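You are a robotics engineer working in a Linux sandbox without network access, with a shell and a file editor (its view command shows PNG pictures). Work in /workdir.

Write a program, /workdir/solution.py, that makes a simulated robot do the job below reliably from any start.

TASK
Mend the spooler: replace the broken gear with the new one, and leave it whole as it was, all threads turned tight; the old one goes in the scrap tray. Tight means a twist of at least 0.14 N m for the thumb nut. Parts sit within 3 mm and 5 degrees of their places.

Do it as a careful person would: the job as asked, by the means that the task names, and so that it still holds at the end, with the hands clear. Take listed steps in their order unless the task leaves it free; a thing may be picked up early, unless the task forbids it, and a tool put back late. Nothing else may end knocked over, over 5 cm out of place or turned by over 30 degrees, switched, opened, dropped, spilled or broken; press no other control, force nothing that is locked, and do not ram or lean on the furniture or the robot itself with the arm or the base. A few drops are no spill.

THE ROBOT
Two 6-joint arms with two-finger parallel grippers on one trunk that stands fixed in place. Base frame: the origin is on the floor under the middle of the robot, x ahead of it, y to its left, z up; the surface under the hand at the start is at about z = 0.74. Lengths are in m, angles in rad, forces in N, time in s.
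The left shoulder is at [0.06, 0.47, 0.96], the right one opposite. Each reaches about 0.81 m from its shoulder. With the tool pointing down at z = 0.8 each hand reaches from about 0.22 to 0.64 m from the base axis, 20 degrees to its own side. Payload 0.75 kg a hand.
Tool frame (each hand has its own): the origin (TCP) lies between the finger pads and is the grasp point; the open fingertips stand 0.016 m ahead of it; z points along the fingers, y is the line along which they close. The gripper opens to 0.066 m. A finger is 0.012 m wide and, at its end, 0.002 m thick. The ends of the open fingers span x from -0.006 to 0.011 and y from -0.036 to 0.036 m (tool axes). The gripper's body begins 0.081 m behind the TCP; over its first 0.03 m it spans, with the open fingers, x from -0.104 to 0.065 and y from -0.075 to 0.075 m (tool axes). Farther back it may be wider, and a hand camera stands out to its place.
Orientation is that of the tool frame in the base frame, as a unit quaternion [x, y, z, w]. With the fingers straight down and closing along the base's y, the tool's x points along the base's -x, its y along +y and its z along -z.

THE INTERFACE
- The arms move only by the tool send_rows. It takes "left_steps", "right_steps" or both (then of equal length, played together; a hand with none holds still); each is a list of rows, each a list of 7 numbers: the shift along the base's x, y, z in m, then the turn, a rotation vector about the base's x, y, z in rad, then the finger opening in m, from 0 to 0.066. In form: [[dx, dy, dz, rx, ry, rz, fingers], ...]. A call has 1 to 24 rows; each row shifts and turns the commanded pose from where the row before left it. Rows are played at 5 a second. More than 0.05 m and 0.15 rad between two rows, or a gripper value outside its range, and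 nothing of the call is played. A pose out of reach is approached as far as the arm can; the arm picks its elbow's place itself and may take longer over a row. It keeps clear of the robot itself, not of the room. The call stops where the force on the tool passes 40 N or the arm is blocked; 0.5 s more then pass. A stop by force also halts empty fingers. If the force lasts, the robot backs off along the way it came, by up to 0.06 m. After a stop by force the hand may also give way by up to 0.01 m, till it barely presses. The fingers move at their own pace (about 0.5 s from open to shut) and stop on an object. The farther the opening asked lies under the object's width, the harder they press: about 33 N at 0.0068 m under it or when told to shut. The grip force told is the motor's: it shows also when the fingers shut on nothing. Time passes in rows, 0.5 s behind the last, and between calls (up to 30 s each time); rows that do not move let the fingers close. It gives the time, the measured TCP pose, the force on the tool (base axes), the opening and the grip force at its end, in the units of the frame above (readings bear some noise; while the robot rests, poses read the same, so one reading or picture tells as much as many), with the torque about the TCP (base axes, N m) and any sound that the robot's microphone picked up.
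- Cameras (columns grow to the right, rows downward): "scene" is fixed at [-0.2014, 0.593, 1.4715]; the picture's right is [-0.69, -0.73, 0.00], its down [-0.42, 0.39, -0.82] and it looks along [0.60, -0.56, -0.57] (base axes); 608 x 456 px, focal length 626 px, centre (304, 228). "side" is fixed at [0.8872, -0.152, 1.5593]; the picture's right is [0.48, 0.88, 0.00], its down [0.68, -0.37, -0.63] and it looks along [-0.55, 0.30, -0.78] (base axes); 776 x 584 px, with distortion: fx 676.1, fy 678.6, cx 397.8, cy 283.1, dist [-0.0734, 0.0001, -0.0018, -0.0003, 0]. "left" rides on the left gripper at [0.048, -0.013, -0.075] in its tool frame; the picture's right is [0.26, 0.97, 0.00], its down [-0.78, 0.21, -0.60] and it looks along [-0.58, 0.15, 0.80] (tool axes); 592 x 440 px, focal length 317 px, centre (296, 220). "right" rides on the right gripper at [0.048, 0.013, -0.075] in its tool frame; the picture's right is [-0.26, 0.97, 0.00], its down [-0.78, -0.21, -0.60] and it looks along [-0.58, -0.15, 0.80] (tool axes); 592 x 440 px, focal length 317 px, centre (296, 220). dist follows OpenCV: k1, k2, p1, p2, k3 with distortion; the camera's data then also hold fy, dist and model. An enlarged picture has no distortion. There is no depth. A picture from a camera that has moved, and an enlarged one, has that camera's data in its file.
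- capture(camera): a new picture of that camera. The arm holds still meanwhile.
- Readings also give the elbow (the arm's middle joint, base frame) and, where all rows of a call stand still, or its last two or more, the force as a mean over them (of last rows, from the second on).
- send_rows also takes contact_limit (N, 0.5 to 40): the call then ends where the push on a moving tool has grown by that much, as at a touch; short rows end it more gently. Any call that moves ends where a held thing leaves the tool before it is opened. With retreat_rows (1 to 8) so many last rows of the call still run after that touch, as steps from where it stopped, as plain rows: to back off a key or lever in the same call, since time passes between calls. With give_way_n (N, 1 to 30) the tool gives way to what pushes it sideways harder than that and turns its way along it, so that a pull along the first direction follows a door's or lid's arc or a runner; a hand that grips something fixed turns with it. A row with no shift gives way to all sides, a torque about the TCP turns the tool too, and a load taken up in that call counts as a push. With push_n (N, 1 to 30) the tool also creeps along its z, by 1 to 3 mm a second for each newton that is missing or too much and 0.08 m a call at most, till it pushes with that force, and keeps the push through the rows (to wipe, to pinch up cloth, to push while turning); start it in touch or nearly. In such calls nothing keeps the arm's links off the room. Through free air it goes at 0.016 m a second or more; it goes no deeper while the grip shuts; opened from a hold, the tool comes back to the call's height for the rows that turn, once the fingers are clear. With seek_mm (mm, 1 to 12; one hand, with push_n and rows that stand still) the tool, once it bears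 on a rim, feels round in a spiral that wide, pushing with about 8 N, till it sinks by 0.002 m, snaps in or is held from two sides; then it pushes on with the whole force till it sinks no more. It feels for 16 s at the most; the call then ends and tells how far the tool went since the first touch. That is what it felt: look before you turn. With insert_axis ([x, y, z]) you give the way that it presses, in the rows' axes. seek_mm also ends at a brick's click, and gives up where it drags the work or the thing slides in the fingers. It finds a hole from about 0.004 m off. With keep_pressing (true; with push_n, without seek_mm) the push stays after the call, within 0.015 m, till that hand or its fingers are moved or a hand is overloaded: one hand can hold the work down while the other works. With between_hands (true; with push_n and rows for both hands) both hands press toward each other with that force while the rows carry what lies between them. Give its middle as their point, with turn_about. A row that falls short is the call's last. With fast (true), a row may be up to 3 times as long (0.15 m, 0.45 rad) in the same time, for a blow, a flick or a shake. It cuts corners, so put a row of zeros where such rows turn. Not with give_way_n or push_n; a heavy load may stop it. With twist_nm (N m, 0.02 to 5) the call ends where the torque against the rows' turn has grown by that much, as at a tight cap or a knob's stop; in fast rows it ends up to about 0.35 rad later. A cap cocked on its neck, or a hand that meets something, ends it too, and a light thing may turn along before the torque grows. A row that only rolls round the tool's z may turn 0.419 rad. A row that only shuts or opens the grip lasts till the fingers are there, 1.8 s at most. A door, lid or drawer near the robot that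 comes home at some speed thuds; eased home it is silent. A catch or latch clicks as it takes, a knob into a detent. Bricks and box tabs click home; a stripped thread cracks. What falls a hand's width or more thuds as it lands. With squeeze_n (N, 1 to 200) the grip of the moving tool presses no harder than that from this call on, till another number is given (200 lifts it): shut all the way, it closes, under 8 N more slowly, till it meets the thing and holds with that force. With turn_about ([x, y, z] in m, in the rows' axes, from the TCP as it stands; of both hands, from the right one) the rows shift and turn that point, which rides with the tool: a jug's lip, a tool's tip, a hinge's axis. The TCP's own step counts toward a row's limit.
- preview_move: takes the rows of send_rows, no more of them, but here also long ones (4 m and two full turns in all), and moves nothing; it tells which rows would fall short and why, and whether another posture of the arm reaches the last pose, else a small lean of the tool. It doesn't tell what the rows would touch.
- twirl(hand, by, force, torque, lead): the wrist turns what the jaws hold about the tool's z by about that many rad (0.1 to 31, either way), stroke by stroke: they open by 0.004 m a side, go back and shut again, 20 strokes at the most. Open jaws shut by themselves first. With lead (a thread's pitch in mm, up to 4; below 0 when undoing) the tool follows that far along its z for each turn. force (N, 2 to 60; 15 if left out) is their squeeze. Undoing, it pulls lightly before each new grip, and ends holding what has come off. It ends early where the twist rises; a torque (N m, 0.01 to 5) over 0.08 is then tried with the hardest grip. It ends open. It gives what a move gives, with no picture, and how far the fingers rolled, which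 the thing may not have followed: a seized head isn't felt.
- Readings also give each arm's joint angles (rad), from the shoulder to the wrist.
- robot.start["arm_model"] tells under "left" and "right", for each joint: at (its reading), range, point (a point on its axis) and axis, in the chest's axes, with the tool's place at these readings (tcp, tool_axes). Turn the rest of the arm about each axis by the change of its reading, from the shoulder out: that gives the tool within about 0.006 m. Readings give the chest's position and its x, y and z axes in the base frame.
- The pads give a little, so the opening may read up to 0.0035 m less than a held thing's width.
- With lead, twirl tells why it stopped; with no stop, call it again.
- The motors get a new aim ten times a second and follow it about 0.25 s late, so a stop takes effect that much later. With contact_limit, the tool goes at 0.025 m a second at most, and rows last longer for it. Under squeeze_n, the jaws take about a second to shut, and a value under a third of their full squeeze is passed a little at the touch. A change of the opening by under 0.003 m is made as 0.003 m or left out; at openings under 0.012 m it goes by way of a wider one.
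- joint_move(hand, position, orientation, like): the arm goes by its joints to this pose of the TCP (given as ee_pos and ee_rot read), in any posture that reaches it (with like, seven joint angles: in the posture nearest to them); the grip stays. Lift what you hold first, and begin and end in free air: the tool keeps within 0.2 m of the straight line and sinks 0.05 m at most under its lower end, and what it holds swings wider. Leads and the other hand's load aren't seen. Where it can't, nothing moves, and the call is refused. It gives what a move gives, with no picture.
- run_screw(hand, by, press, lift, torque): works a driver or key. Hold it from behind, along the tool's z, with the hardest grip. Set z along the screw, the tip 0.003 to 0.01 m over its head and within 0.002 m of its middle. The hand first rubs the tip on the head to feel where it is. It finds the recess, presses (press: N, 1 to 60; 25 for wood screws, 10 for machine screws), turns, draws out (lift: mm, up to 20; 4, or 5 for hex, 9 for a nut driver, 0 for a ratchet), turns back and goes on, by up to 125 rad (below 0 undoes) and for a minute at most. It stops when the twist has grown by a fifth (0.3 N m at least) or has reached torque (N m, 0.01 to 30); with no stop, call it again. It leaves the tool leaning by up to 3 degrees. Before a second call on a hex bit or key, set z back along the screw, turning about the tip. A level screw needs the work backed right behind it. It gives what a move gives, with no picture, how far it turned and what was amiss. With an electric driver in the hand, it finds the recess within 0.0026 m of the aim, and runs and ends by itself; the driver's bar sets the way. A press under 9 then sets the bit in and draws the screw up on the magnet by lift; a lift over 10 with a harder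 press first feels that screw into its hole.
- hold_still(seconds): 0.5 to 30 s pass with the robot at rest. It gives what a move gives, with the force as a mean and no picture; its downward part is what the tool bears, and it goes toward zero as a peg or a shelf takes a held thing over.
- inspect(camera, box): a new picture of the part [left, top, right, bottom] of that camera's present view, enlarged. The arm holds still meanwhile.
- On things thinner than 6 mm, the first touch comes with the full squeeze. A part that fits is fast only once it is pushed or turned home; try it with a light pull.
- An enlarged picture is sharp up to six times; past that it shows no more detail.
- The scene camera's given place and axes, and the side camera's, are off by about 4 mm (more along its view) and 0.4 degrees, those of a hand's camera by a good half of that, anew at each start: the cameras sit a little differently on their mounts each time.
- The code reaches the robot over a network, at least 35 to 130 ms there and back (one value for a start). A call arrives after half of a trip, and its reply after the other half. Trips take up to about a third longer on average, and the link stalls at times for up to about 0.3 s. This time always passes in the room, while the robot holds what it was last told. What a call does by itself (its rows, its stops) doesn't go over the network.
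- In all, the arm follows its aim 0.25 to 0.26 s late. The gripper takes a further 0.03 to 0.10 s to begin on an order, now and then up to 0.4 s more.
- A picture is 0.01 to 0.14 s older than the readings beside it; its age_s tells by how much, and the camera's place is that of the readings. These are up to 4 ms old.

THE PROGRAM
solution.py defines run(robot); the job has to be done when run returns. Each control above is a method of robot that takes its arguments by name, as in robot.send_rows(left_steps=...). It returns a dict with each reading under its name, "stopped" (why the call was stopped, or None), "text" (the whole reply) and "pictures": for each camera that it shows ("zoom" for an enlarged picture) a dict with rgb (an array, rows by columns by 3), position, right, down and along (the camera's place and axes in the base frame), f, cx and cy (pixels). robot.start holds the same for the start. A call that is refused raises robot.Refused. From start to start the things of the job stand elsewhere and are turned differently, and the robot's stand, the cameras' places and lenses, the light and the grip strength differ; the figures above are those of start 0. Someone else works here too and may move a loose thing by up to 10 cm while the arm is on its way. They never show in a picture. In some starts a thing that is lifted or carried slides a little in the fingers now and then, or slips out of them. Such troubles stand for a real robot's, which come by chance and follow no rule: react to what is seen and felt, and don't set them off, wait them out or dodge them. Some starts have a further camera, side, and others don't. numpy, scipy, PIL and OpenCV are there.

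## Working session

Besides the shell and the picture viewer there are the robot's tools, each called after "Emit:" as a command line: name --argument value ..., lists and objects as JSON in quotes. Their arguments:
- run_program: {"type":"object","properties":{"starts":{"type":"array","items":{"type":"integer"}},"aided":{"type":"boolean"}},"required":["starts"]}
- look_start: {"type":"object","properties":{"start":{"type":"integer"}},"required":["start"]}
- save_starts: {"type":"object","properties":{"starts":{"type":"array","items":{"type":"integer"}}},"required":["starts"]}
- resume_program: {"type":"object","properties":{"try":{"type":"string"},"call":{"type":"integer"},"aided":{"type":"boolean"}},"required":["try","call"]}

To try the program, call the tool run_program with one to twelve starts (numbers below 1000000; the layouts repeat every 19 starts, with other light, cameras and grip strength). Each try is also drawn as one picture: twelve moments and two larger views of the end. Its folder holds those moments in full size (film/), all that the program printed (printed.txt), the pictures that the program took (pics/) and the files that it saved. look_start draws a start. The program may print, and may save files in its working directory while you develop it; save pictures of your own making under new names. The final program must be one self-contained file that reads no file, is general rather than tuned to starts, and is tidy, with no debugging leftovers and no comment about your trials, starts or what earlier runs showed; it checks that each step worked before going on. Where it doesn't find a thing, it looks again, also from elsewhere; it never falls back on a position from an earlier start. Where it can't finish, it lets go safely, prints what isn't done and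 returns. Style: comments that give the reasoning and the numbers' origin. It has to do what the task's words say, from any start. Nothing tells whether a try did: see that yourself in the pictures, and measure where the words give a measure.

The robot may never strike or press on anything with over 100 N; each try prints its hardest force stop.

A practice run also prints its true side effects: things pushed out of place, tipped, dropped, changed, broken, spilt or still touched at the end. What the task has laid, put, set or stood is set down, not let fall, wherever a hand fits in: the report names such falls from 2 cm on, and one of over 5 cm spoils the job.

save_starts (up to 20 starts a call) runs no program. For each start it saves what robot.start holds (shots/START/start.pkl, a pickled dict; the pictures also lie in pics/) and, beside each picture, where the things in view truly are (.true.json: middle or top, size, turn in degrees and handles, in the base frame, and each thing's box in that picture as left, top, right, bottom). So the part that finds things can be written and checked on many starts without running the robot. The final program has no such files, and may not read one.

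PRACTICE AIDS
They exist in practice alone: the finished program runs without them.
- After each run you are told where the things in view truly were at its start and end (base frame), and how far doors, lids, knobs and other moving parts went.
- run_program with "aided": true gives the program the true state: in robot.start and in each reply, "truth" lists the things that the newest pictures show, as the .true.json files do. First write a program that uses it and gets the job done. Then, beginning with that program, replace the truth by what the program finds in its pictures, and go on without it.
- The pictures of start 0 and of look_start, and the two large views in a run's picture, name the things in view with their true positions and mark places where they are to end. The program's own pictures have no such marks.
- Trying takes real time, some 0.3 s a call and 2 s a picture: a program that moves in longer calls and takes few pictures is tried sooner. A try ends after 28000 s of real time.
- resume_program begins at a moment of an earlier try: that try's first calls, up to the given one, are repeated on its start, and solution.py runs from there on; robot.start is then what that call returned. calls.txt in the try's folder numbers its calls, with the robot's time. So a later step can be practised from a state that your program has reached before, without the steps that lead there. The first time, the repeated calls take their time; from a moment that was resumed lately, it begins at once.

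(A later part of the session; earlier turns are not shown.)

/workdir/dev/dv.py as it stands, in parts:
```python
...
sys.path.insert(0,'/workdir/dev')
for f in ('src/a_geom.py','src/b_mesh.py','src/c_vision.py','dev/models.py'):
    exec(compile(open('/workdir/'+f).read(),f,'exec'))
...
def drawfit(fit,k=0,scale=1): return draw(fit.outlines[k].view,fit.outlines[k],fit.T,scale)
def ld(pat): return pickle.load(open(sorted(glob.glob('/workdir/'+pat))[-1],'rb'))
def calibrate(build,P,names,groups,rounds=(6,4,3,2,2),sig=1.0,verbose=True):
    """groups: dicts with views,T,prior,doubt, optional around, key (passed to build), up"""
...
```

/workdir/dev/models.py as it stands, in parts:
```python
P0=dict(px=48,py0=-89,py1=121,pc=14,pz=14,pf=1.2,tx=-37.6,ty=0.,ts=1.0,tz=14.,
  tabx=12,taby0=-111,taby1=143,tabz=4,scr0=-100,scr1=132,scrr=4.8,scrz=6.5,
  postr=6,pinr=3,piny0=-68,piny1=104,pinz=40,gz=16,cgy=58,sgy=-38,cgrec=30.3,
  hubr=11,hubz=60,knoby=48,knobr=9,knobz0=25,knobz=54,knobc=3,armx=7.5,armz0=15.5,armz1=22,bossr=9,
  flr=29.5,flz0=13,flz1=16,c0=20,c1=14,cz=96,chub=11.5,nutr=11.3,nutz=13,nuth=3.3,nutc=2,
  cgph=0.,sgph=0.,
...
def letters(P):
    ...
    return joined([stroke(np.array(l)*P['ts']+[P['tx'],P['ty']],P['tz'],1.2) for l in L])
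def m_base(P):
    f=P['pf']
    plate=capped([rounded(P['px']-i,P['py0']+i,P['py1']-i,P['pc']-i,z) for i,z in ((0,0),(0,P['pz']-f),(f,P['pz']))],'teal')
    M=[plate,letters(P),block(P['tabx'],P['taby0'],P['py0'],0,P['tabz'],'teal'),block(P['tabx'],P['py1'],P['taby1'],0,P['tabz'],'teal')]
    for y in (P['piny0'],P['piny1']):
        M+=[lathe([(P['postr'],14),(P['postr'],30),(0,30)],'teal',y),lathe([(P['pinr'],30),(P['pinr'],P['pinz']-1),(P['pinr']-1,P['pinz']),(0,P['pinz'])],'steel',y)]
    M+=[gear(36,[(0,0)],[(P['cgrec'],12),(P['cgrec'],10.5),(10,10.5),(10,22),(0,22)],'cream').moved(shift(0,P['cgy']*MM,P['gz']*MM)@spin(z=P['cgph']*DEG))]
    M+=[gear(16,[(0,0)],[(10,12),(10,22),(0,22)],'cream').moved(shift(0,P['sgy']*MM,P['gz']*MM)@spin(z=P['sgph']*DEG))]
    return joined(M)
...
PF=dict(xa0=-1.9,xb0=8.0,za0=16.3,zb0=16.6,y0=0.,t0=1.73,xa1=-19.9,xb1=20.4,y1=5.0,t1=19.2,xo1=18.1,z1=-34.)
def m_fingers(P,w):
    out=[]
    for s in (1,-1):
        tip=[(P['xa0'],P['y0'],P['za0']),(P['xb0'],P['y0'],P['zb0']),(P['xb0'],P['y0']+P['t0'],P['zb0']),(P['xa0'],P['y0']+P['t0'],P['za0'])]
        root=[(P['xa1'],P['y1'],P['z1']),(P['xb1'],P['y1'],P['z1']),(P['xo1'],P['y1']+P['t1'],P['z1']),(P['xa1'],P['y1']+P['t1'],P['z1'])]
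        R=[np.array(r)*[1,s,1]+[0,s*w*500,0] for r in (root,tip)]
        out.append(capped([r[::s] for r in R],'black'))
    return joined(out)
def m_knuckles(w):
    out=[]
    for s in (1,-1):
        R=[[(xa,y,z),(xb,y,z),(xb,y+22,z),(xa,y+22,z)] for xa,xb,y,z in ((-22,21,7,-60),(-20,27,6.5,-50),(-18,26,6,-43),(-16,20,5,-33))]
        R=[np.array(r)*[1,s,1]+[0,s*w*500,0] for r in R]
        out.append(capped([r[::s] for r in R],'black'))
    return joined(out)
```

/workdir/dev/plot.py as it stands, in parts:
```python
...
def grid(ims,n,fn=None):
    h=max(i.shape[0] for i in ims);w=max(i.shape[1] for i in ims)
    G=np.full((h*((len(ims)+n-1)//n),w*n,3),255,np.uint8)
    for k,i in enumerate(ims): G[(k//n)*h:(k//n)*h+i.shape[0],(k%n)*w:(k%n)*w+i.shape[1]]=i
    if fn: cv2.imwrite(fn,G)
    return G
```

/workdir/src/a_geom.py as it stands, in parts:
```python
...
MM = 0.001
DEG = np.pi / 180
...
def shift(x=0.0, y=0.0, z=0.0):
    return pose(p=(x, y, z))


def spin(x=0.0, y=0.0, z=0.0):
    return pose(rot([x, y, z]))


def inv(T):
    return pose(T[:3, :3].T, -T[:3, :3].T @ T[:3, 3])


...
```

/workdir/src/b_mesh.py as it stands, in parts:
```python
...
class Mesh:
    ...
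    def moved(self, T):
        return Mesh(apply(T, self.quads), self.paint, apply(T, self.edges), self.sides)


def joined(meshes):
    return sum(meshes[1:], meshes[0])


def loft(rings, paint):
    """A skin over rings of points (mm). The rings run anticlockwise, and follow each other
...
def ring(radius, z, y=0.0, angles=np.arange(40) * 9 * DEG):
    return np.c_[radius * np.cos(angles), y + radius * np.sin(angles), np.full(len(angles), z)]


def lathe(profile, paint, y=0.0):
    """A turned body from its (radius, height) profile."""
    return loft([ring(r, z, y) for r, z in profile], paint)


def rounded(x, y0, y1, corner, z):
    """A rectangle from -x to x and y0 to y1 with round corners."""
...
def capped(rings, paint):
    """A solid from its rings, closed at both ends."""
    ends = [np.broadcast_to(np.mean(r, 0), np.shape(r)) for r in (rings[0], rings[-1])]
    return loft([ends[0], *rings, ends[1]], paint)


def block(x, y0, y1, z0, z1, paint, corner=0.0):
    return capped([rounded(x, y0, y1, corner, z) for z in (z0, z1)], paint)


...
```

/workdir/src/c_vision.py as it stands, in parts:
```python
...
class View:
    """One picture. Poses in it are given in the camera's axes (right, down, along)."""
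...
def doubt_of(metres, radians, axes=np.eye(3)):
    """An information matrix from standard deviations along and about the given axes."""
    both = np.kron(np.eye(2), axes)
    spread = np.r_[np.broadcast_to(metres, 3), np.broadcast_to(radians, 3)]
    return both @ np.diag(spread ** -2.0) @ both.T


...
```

View /tmp/v.png

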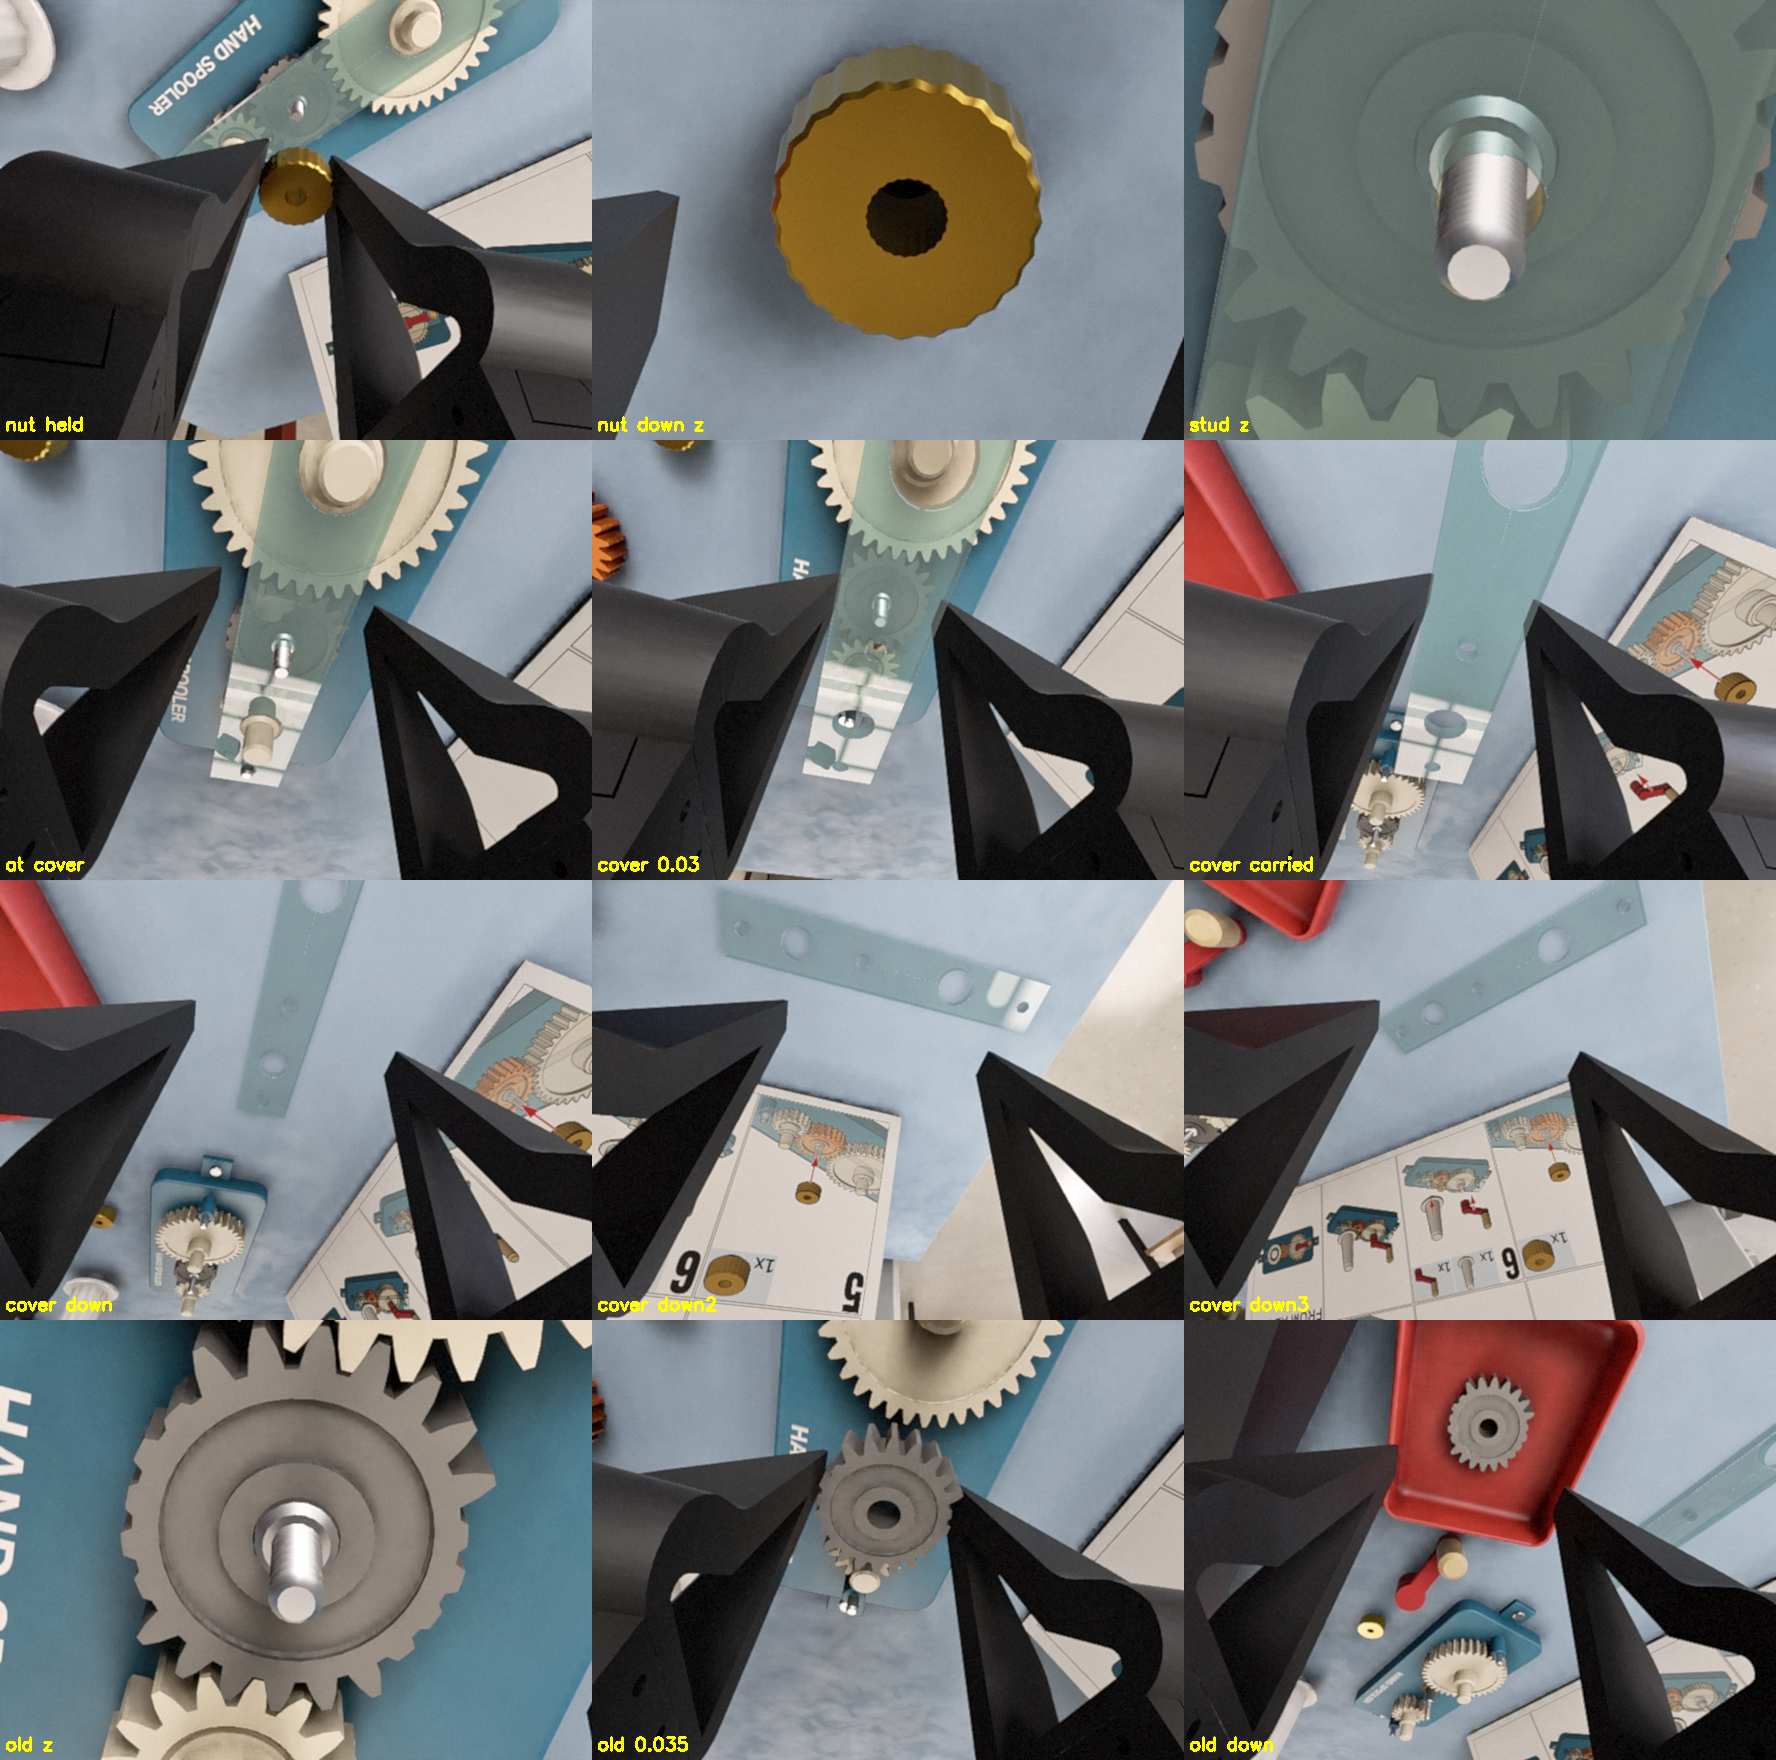

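View /tmp/w.png

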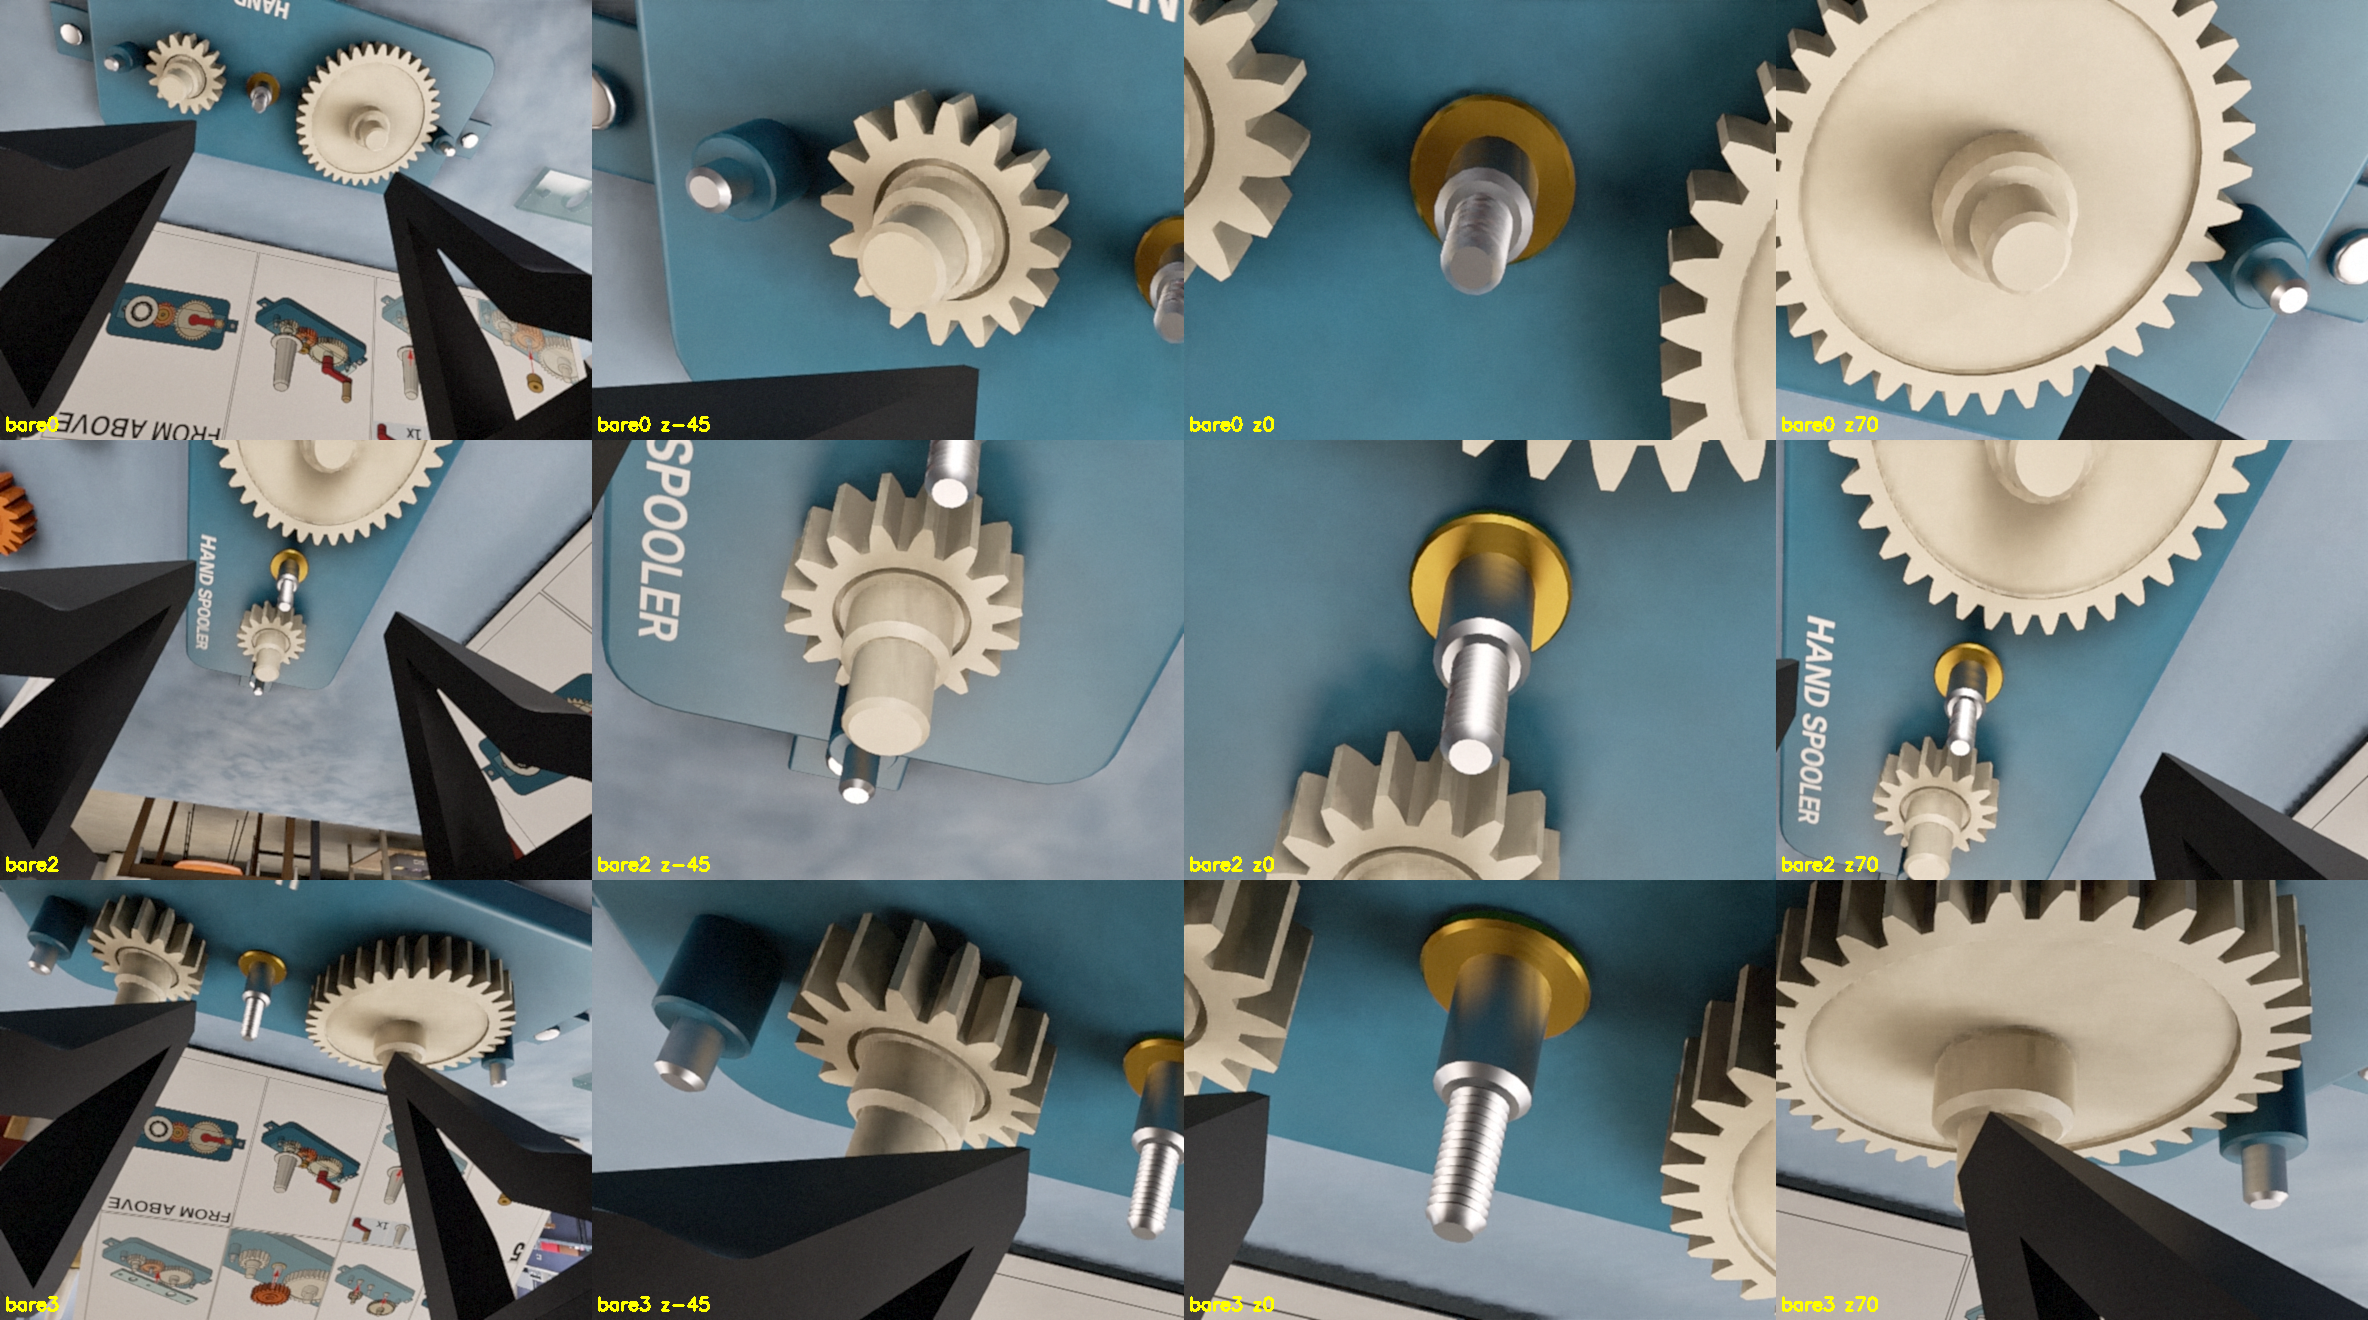

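```bash
cd /workdir; cp dev/models.py dev/models_old.py; python3 - <<'E'
s=open('dev/models.py').read()
i=s.index('def m_base');j=s.index('PF=dict')
new='''P0.update(px=48,py0=-88,py1=120,pc=14,pz=14,pf=1.2,ty=0.9,tz=14.1,taby0=-110,taby1=142,tabx=12,tabz=4,postr=6,postz=30,pinz=39,piny0=-68,piny1=104,
 washr=9,washz=16,axr=5,axz=29.5,studz=44,studr=3,studc=1.2,gh=9,ghz=38,ghc=1.5,shr=6,shz=50,shc=1,sgrec=10.5,cgrec=30.3,recd=1.5,sgph=11.25,
 tip=2,w0=1.95,w1=1.5,w2=.6,root=-2.5,nrec=16.3,nhub=9.3,nbore=5.2,cvx=17,cvy0=-78,cvy1=114,h0=3.5,h1=9.4,h2=9.4,h3=3.6,nutz=13,nutc=3,nutk=.6,nutcr=8)
def gear2(P,teeth,under,top,paint):
    half=np.array([-P['w0'],-P['w1'],-P['w2'],P['w2'],P['w1'],P['w0']])
    radii=teeth+np.array([P['root'],0,P['tip'],P['tip'],0,P['root']])
    angles=(np.arange(teeth)[:,None]*2*np.pi/teeth+half/radii).ravel()
    profile=[*under,(np.tile(radii,teeth),0),(np.tile(radii,teeth),12),*top]
    return loft([ring(r,z,angles=angles) for r,z in profile],paint)
def m_plate(P):
    f=P['pf']
    plate=capped([rounded(P['px']-i,P['py0']+i,P['py1']-i,P['pc']-i,z) for i,z in ((0,0),(0,P['pz']-f),(f,P['pz']))],'teal')
    M=[plate,letters(P),block(P['tabx'],P['taby0'],P['py0'],0,P['tabz'],'teal'),block(P['tabx'],P['py1'],P['taby1'],0,P['tabz'],'teal')]
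    for y in (P['piny0'],P['piny1']):
        M+=[lathe([(P['postr'],14),(P['postr'],P['postz']),(0,P['postz'])],'teal',y),lathe([(P['pinr'],30),(P['pinr'],P['pinz']-1),(P['pinr']-1,P['pinz']),(0,P['pinz'])],'steel',y)]
    M+=[lathe([(P['washr'],14),(P['washr'],P['washz']),(0,P['washz'])],'brass')]
    M+=[lathe([(P['axr'],16),(P['axr'],P['axz']-1.2),(P['axr']-1.2,P['axz']),(P['studr'],P['axz']),(P['studr'],P['studz']-P['studc']),(P['studr']-P['studc'],P['studz']),(0,P['studz'])],'steel')]
    return joined(M)
def m_wheel(P,n):
    rec=P['cgrec'] if n==36 else P['sgrec'];g=P['gz'];d=12-P['recd']
    return gear2(P,n,[(0,0)],[(rec,12),(rec,d),(0,d)],'cream')+lathe([(P['gh'],d),(P['gh'],P['ghz']-g-P['ghc']),(P['gh']-P['ghc'],P['ghz']-g),(P['shr'],P['ghz']-g),(P['shr'],P['shz']-g-P['shc']),(P['shr']-P['shc'],P['shz']-g),(0,P['shz']-g)],'cream')
def m_base(P):
    return joined([m_plate(P),m_wheel(P,36).moved(shift(0,P['cgy']*MM,P['gz']*MM)@spin(z=P['cgph']*DEG)),m_wheel(P,16).moved(shift(0,P['sgy']*MM,P['gz']*MM)@spin(z=P['sgph']*DEG))])
def m_crank(P):
    r,k,y,c=P['hubr'],P['knobr'],P['knoby'],P['knobc'];h=P['hubz']-38
    return joined([lathe([(0,0),(r,0),(r,h),(0,h)],'red'),block(P['armx'],0,y,P['armz0'],h-.02,'red'),
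      lathe([(0,P['armz0']),(P['bossr'],P['armz0']),(P['bossr'],h),(0,h)],'red',y),
      lathe([(0,P['knobz0']),(k,P['knobz0']),(k,P['knobz']-c),(k-c,P['knobz']),(0,P['knobz'])],'wood',y)])
def m_cone(P):
    return lathe([(0,0),(P['chub'],0),(P['chub'],P['flz0']),(P['flr'],P['flz0']),(P['flr'],P['flz1']),(P['c0'],P['flz1']),(P['c1'],P['cz']),(0,P['cz'])],'white')
def m_nut(P):
    return lathe([(P['nuth'],0),(P['nutcr'],0),(P['nutcr'],P['nutc']),(P['nutr'],P['nutc']),(P['nutr'],P['nutz']),(P['nuth'],P['nutz']),(P['nuth'],0)],'brass')
def m_new(P,paint='orange'):
    d=P['recd'];f=[(P['nrec'],0),(P['nrec'],d),(P['nhub'],d),(P['nhub'],0),(P['nbore'],0)]
    return gear2(P,22,f[::-1],[(r,12-z) for r,z in f]+[(P['nbore'],0)],paint)
def m_old(P): return m_new({**P,'tip':-.5,'w2':1.2,'w1':1.25} ,'grey')
def m_cover(P):
    return block(P['cvx'],P['cvy0'],P['cvy1'],0,6,'glass')
def m_all(P):
    return joined([m_base(P),m_crank(P).moved(shift(0,P['cgy']*MM,38*MM)),m_cone(P).moved(shift(0,P['sgy']*MM,38*MM)),m_nut(P).moved(shift(0,0,36*MM))])
'''
open('dev/models.py','w').write(s[:i]+new+s[j:])
E
cat > /tmp/a.py <<'E'
exec(open('/workdir/dev/dv.py').read())
S=ld('runs/014_start8/shots.pkl');G=[]
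for k in range(7):
    ss=[s for s in S if s['tag'].startswith(f'bare{k}')];s=ss[0]
    T=inv(s['tool']@s['mount'])@s['B']
    G.append(dict(views=[View(x['pic']) for x in ss],T=T,prior=T,doubt=doubt_of(.01,.05),around=(m_fingers(PF,s['width'])+m_knuckles(s['width'])).moved(inv(s['mount']))))
names='px py0 py1 pc pz pf tx ty tz ts tabx taby0 taby1 tabz postr postz pinz pinr piny0 piny1 washr washz axr axz studz studr studc gh ghz ghc shr shc sgrec cgrec recd cgph sgph tip w0 w1 w2 root gz'.split()
P=calibrate(m_base,P0,names,G,rounds=(4,3,2,2,2))
pickle.dump(P,open('dev/cal2.pkl','wb'))
grid([drawfit(G[g]['fit'],k) for g in (0,3,5) for k in range(4) if k<len(G[g]['fit'].outlines)],4,'/tmp/v.png')
E
time python3 /tmp/a.py
```

```text
4 support 0.402 max step 0.645
3 support 0.482 max step 0.319
2 support 0.507 max step 0.221
2 support 0.518 max step 0.115
2 support 0.519 max step 0.06
px=47.55(0.03) py0=-87.65(0.10) py1=119.32(0.08) pc=13.62(0.17) pz=13.23(0.07) pf=0.02(0.04) tx=-37.93(0.03) ty=0.86(0.05) tz=14.33(0.08) ts=1.00(0.00) tabx=11.82(0.07) taby0=-109.75(0.25) taby1=141.59(0.47) tabz=4.83(0.20) postr=5.96(0.03) postz=29.52(0.08) pinz=38.92(0.09) pinr=2.95(0.04) piny0=-67.92(0.06) piny1=103.68(0.06) washr=8.98(0.01) washz=15.54(0.05) axr=5.02(0.02) axz=30.29(0.05) studz=44.29(0.61) studr=3.08(0.02) studc=0.92(0.61) gh=8.52(0.03) ghz=37.64(0.06) ghc=0.67(0.05) shr=6.00(0.02) shc=1.01(0.02) sgrec=10.28(0.05) cgrec=30.34(0.02) recd=1.52(0.06) cgph=0.61(0.01) sgph=11.46(0.29) tip=2.03(0.01) w0=2.18(0.02) w1=1.53(0.01) w2=0.64(0.02) root=-2.45(0.02) gz=16.04(0.03)
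real	0m7.383s
user	0m11.310s
sys	0m0.076s
```

View /tmp/v.png

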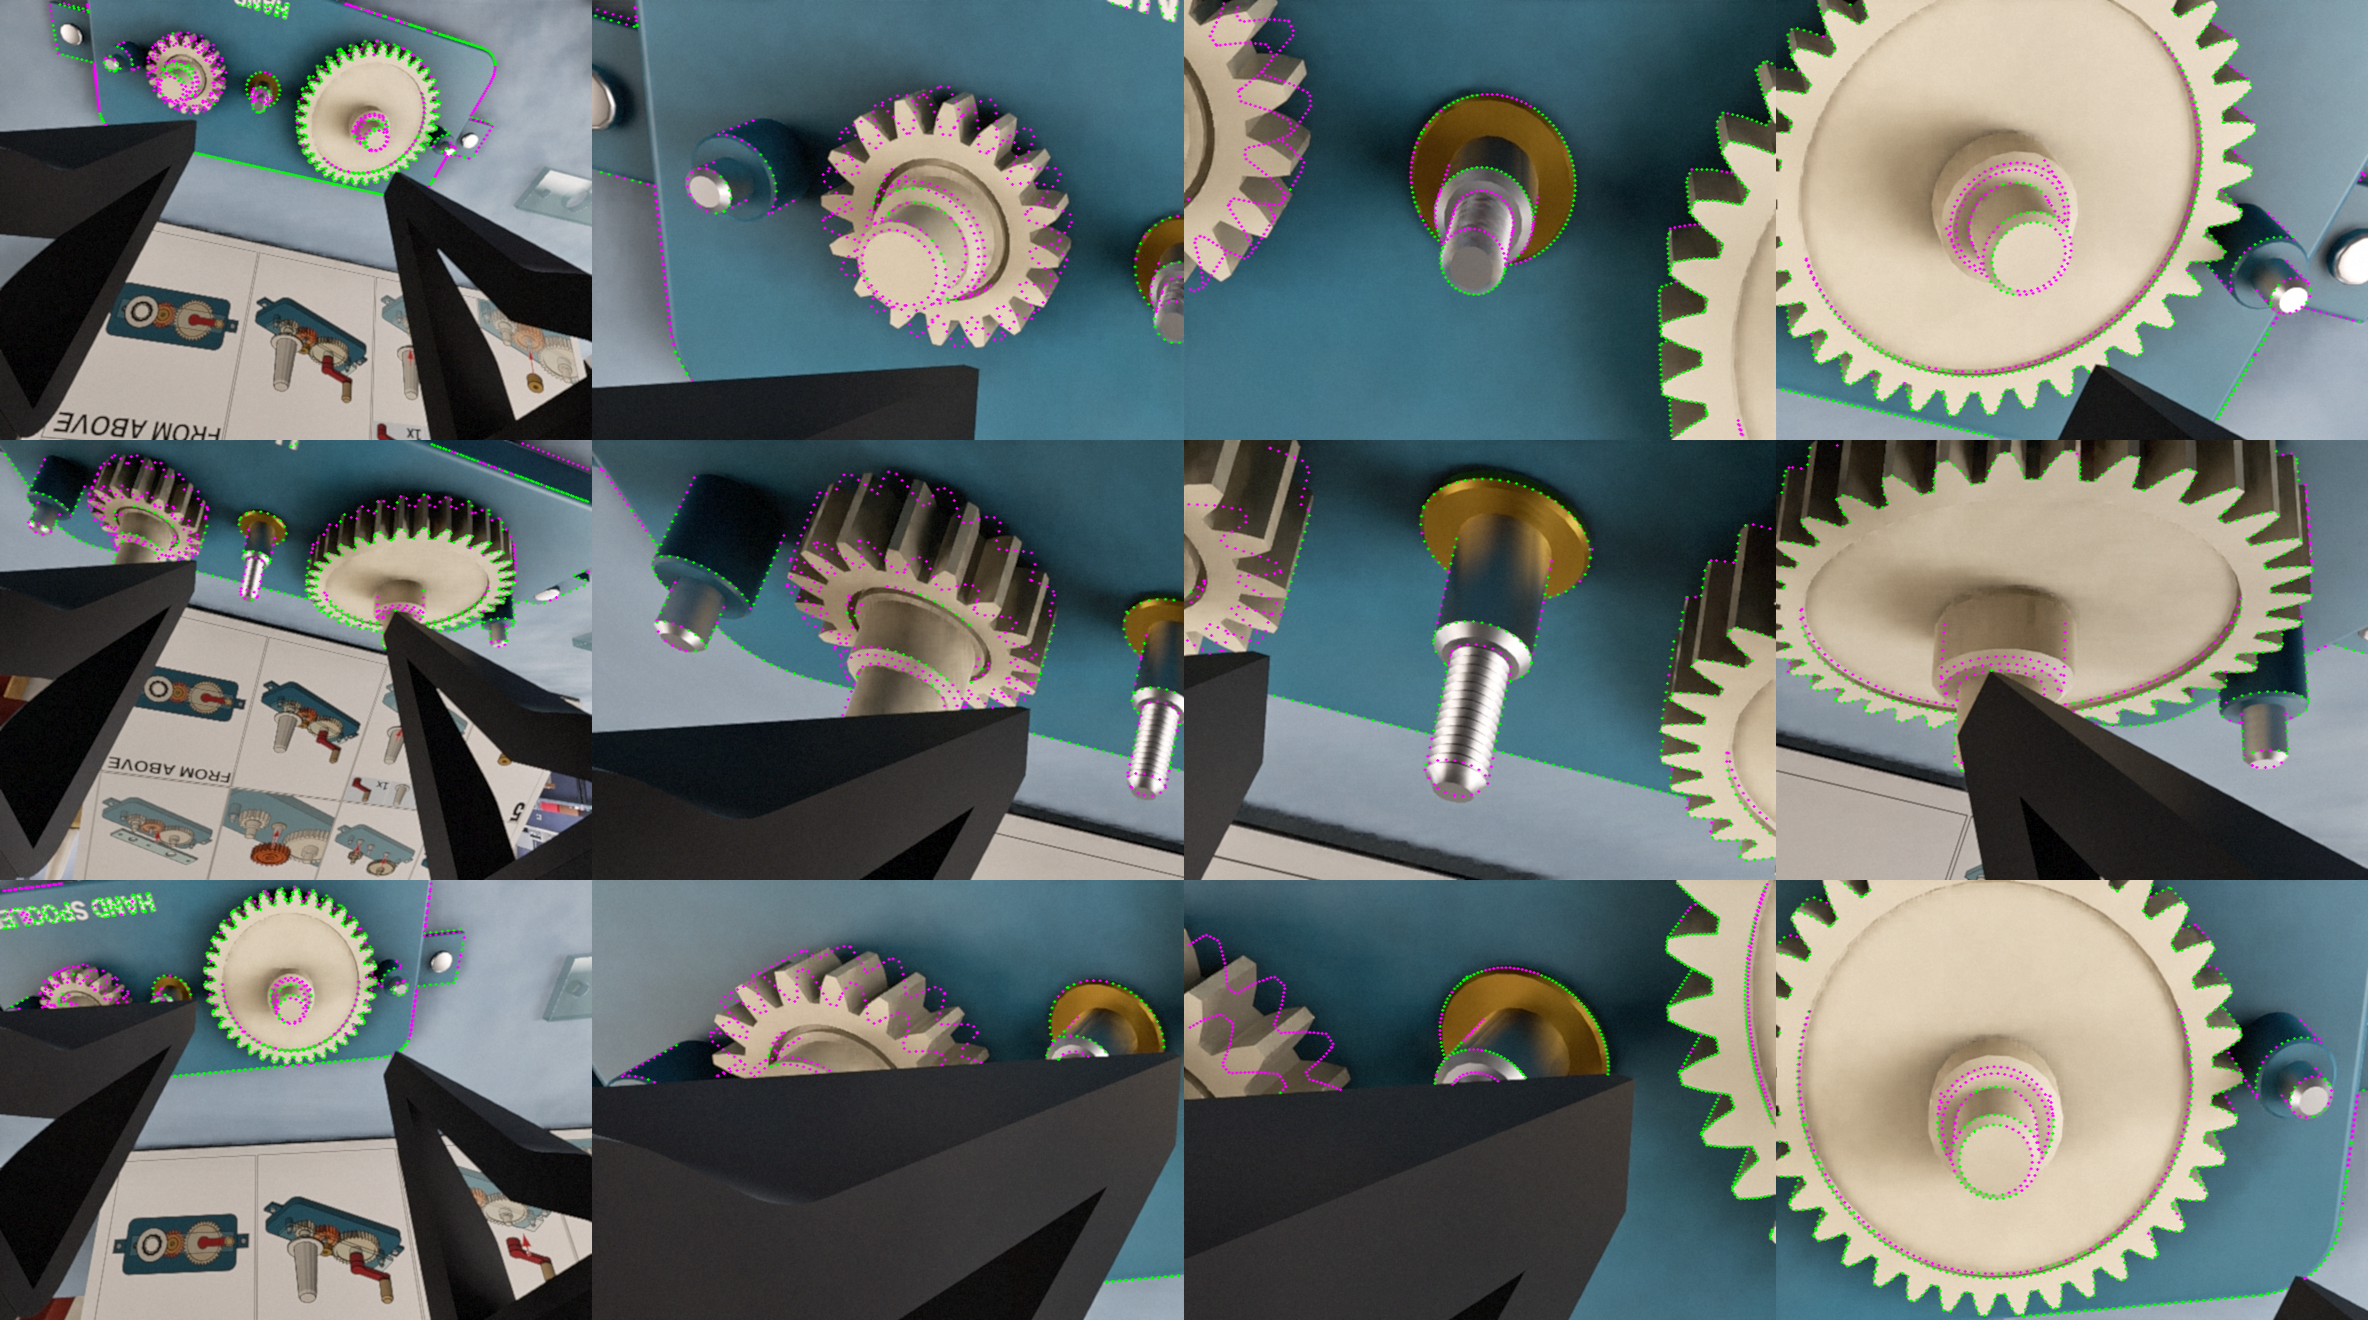

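```bash
cd /workdir; ls; ls src dev runs; wc -l src/*.py dev/*.py; cat dev/build.sh
```

```text
dev
pics
runs
shots
solution.py
src
start0
dev:
XN.pkl
build.sh
cal2.pkl
dv.py
exp1.py
exp2.py
exp3.py
exp4.py
exp5.py
fing.pkl
k009.pkl
kin.py
kin2.py
lib0.py
lib1.py
models.py
models_old.py
plot.py
rect.py

runs:
002_start3
003_start0
004_start1
004_start13
005_start1
006_start1
006_start20
007_start8
008_start1
008_start14
008_start15
008_start4
009_start16
009_start2
009_start27
009_start31
009_start4
009_start8
010_start16
010_start4
010_start8
011_start8
012_start8
013_start8
014_start8

src:
a_geom.py
b_mesh.py
c_vision.py
e_arm.py
   79 src/a_geom.py
   97 src/b_mesh.py
  201 src/c_vision.py
  186 src/e_arm.py
   52 dev/dv.py
   28 dev/exp1.py
   43 dev/exp2.py
  123 dev/exp3.py
   33 dev/exp4.py
   29 dev/exp5.py
   11 dev/kin.py
   22 dev/kin2.py
   55 dev/lib0.py
   91 dev/lib1.py
   75 dev/models.py
   56 dev/models_old.py
   26 dev/plot.py
   30 dev/rect.py
 1237 total
#!/bin/bash
# usage: build.sh files...  -> solution.py
cd /workdir; cat "$@" > solution.py; python3 -c "import ast;ast.parse(open('solution.py').read())"
```

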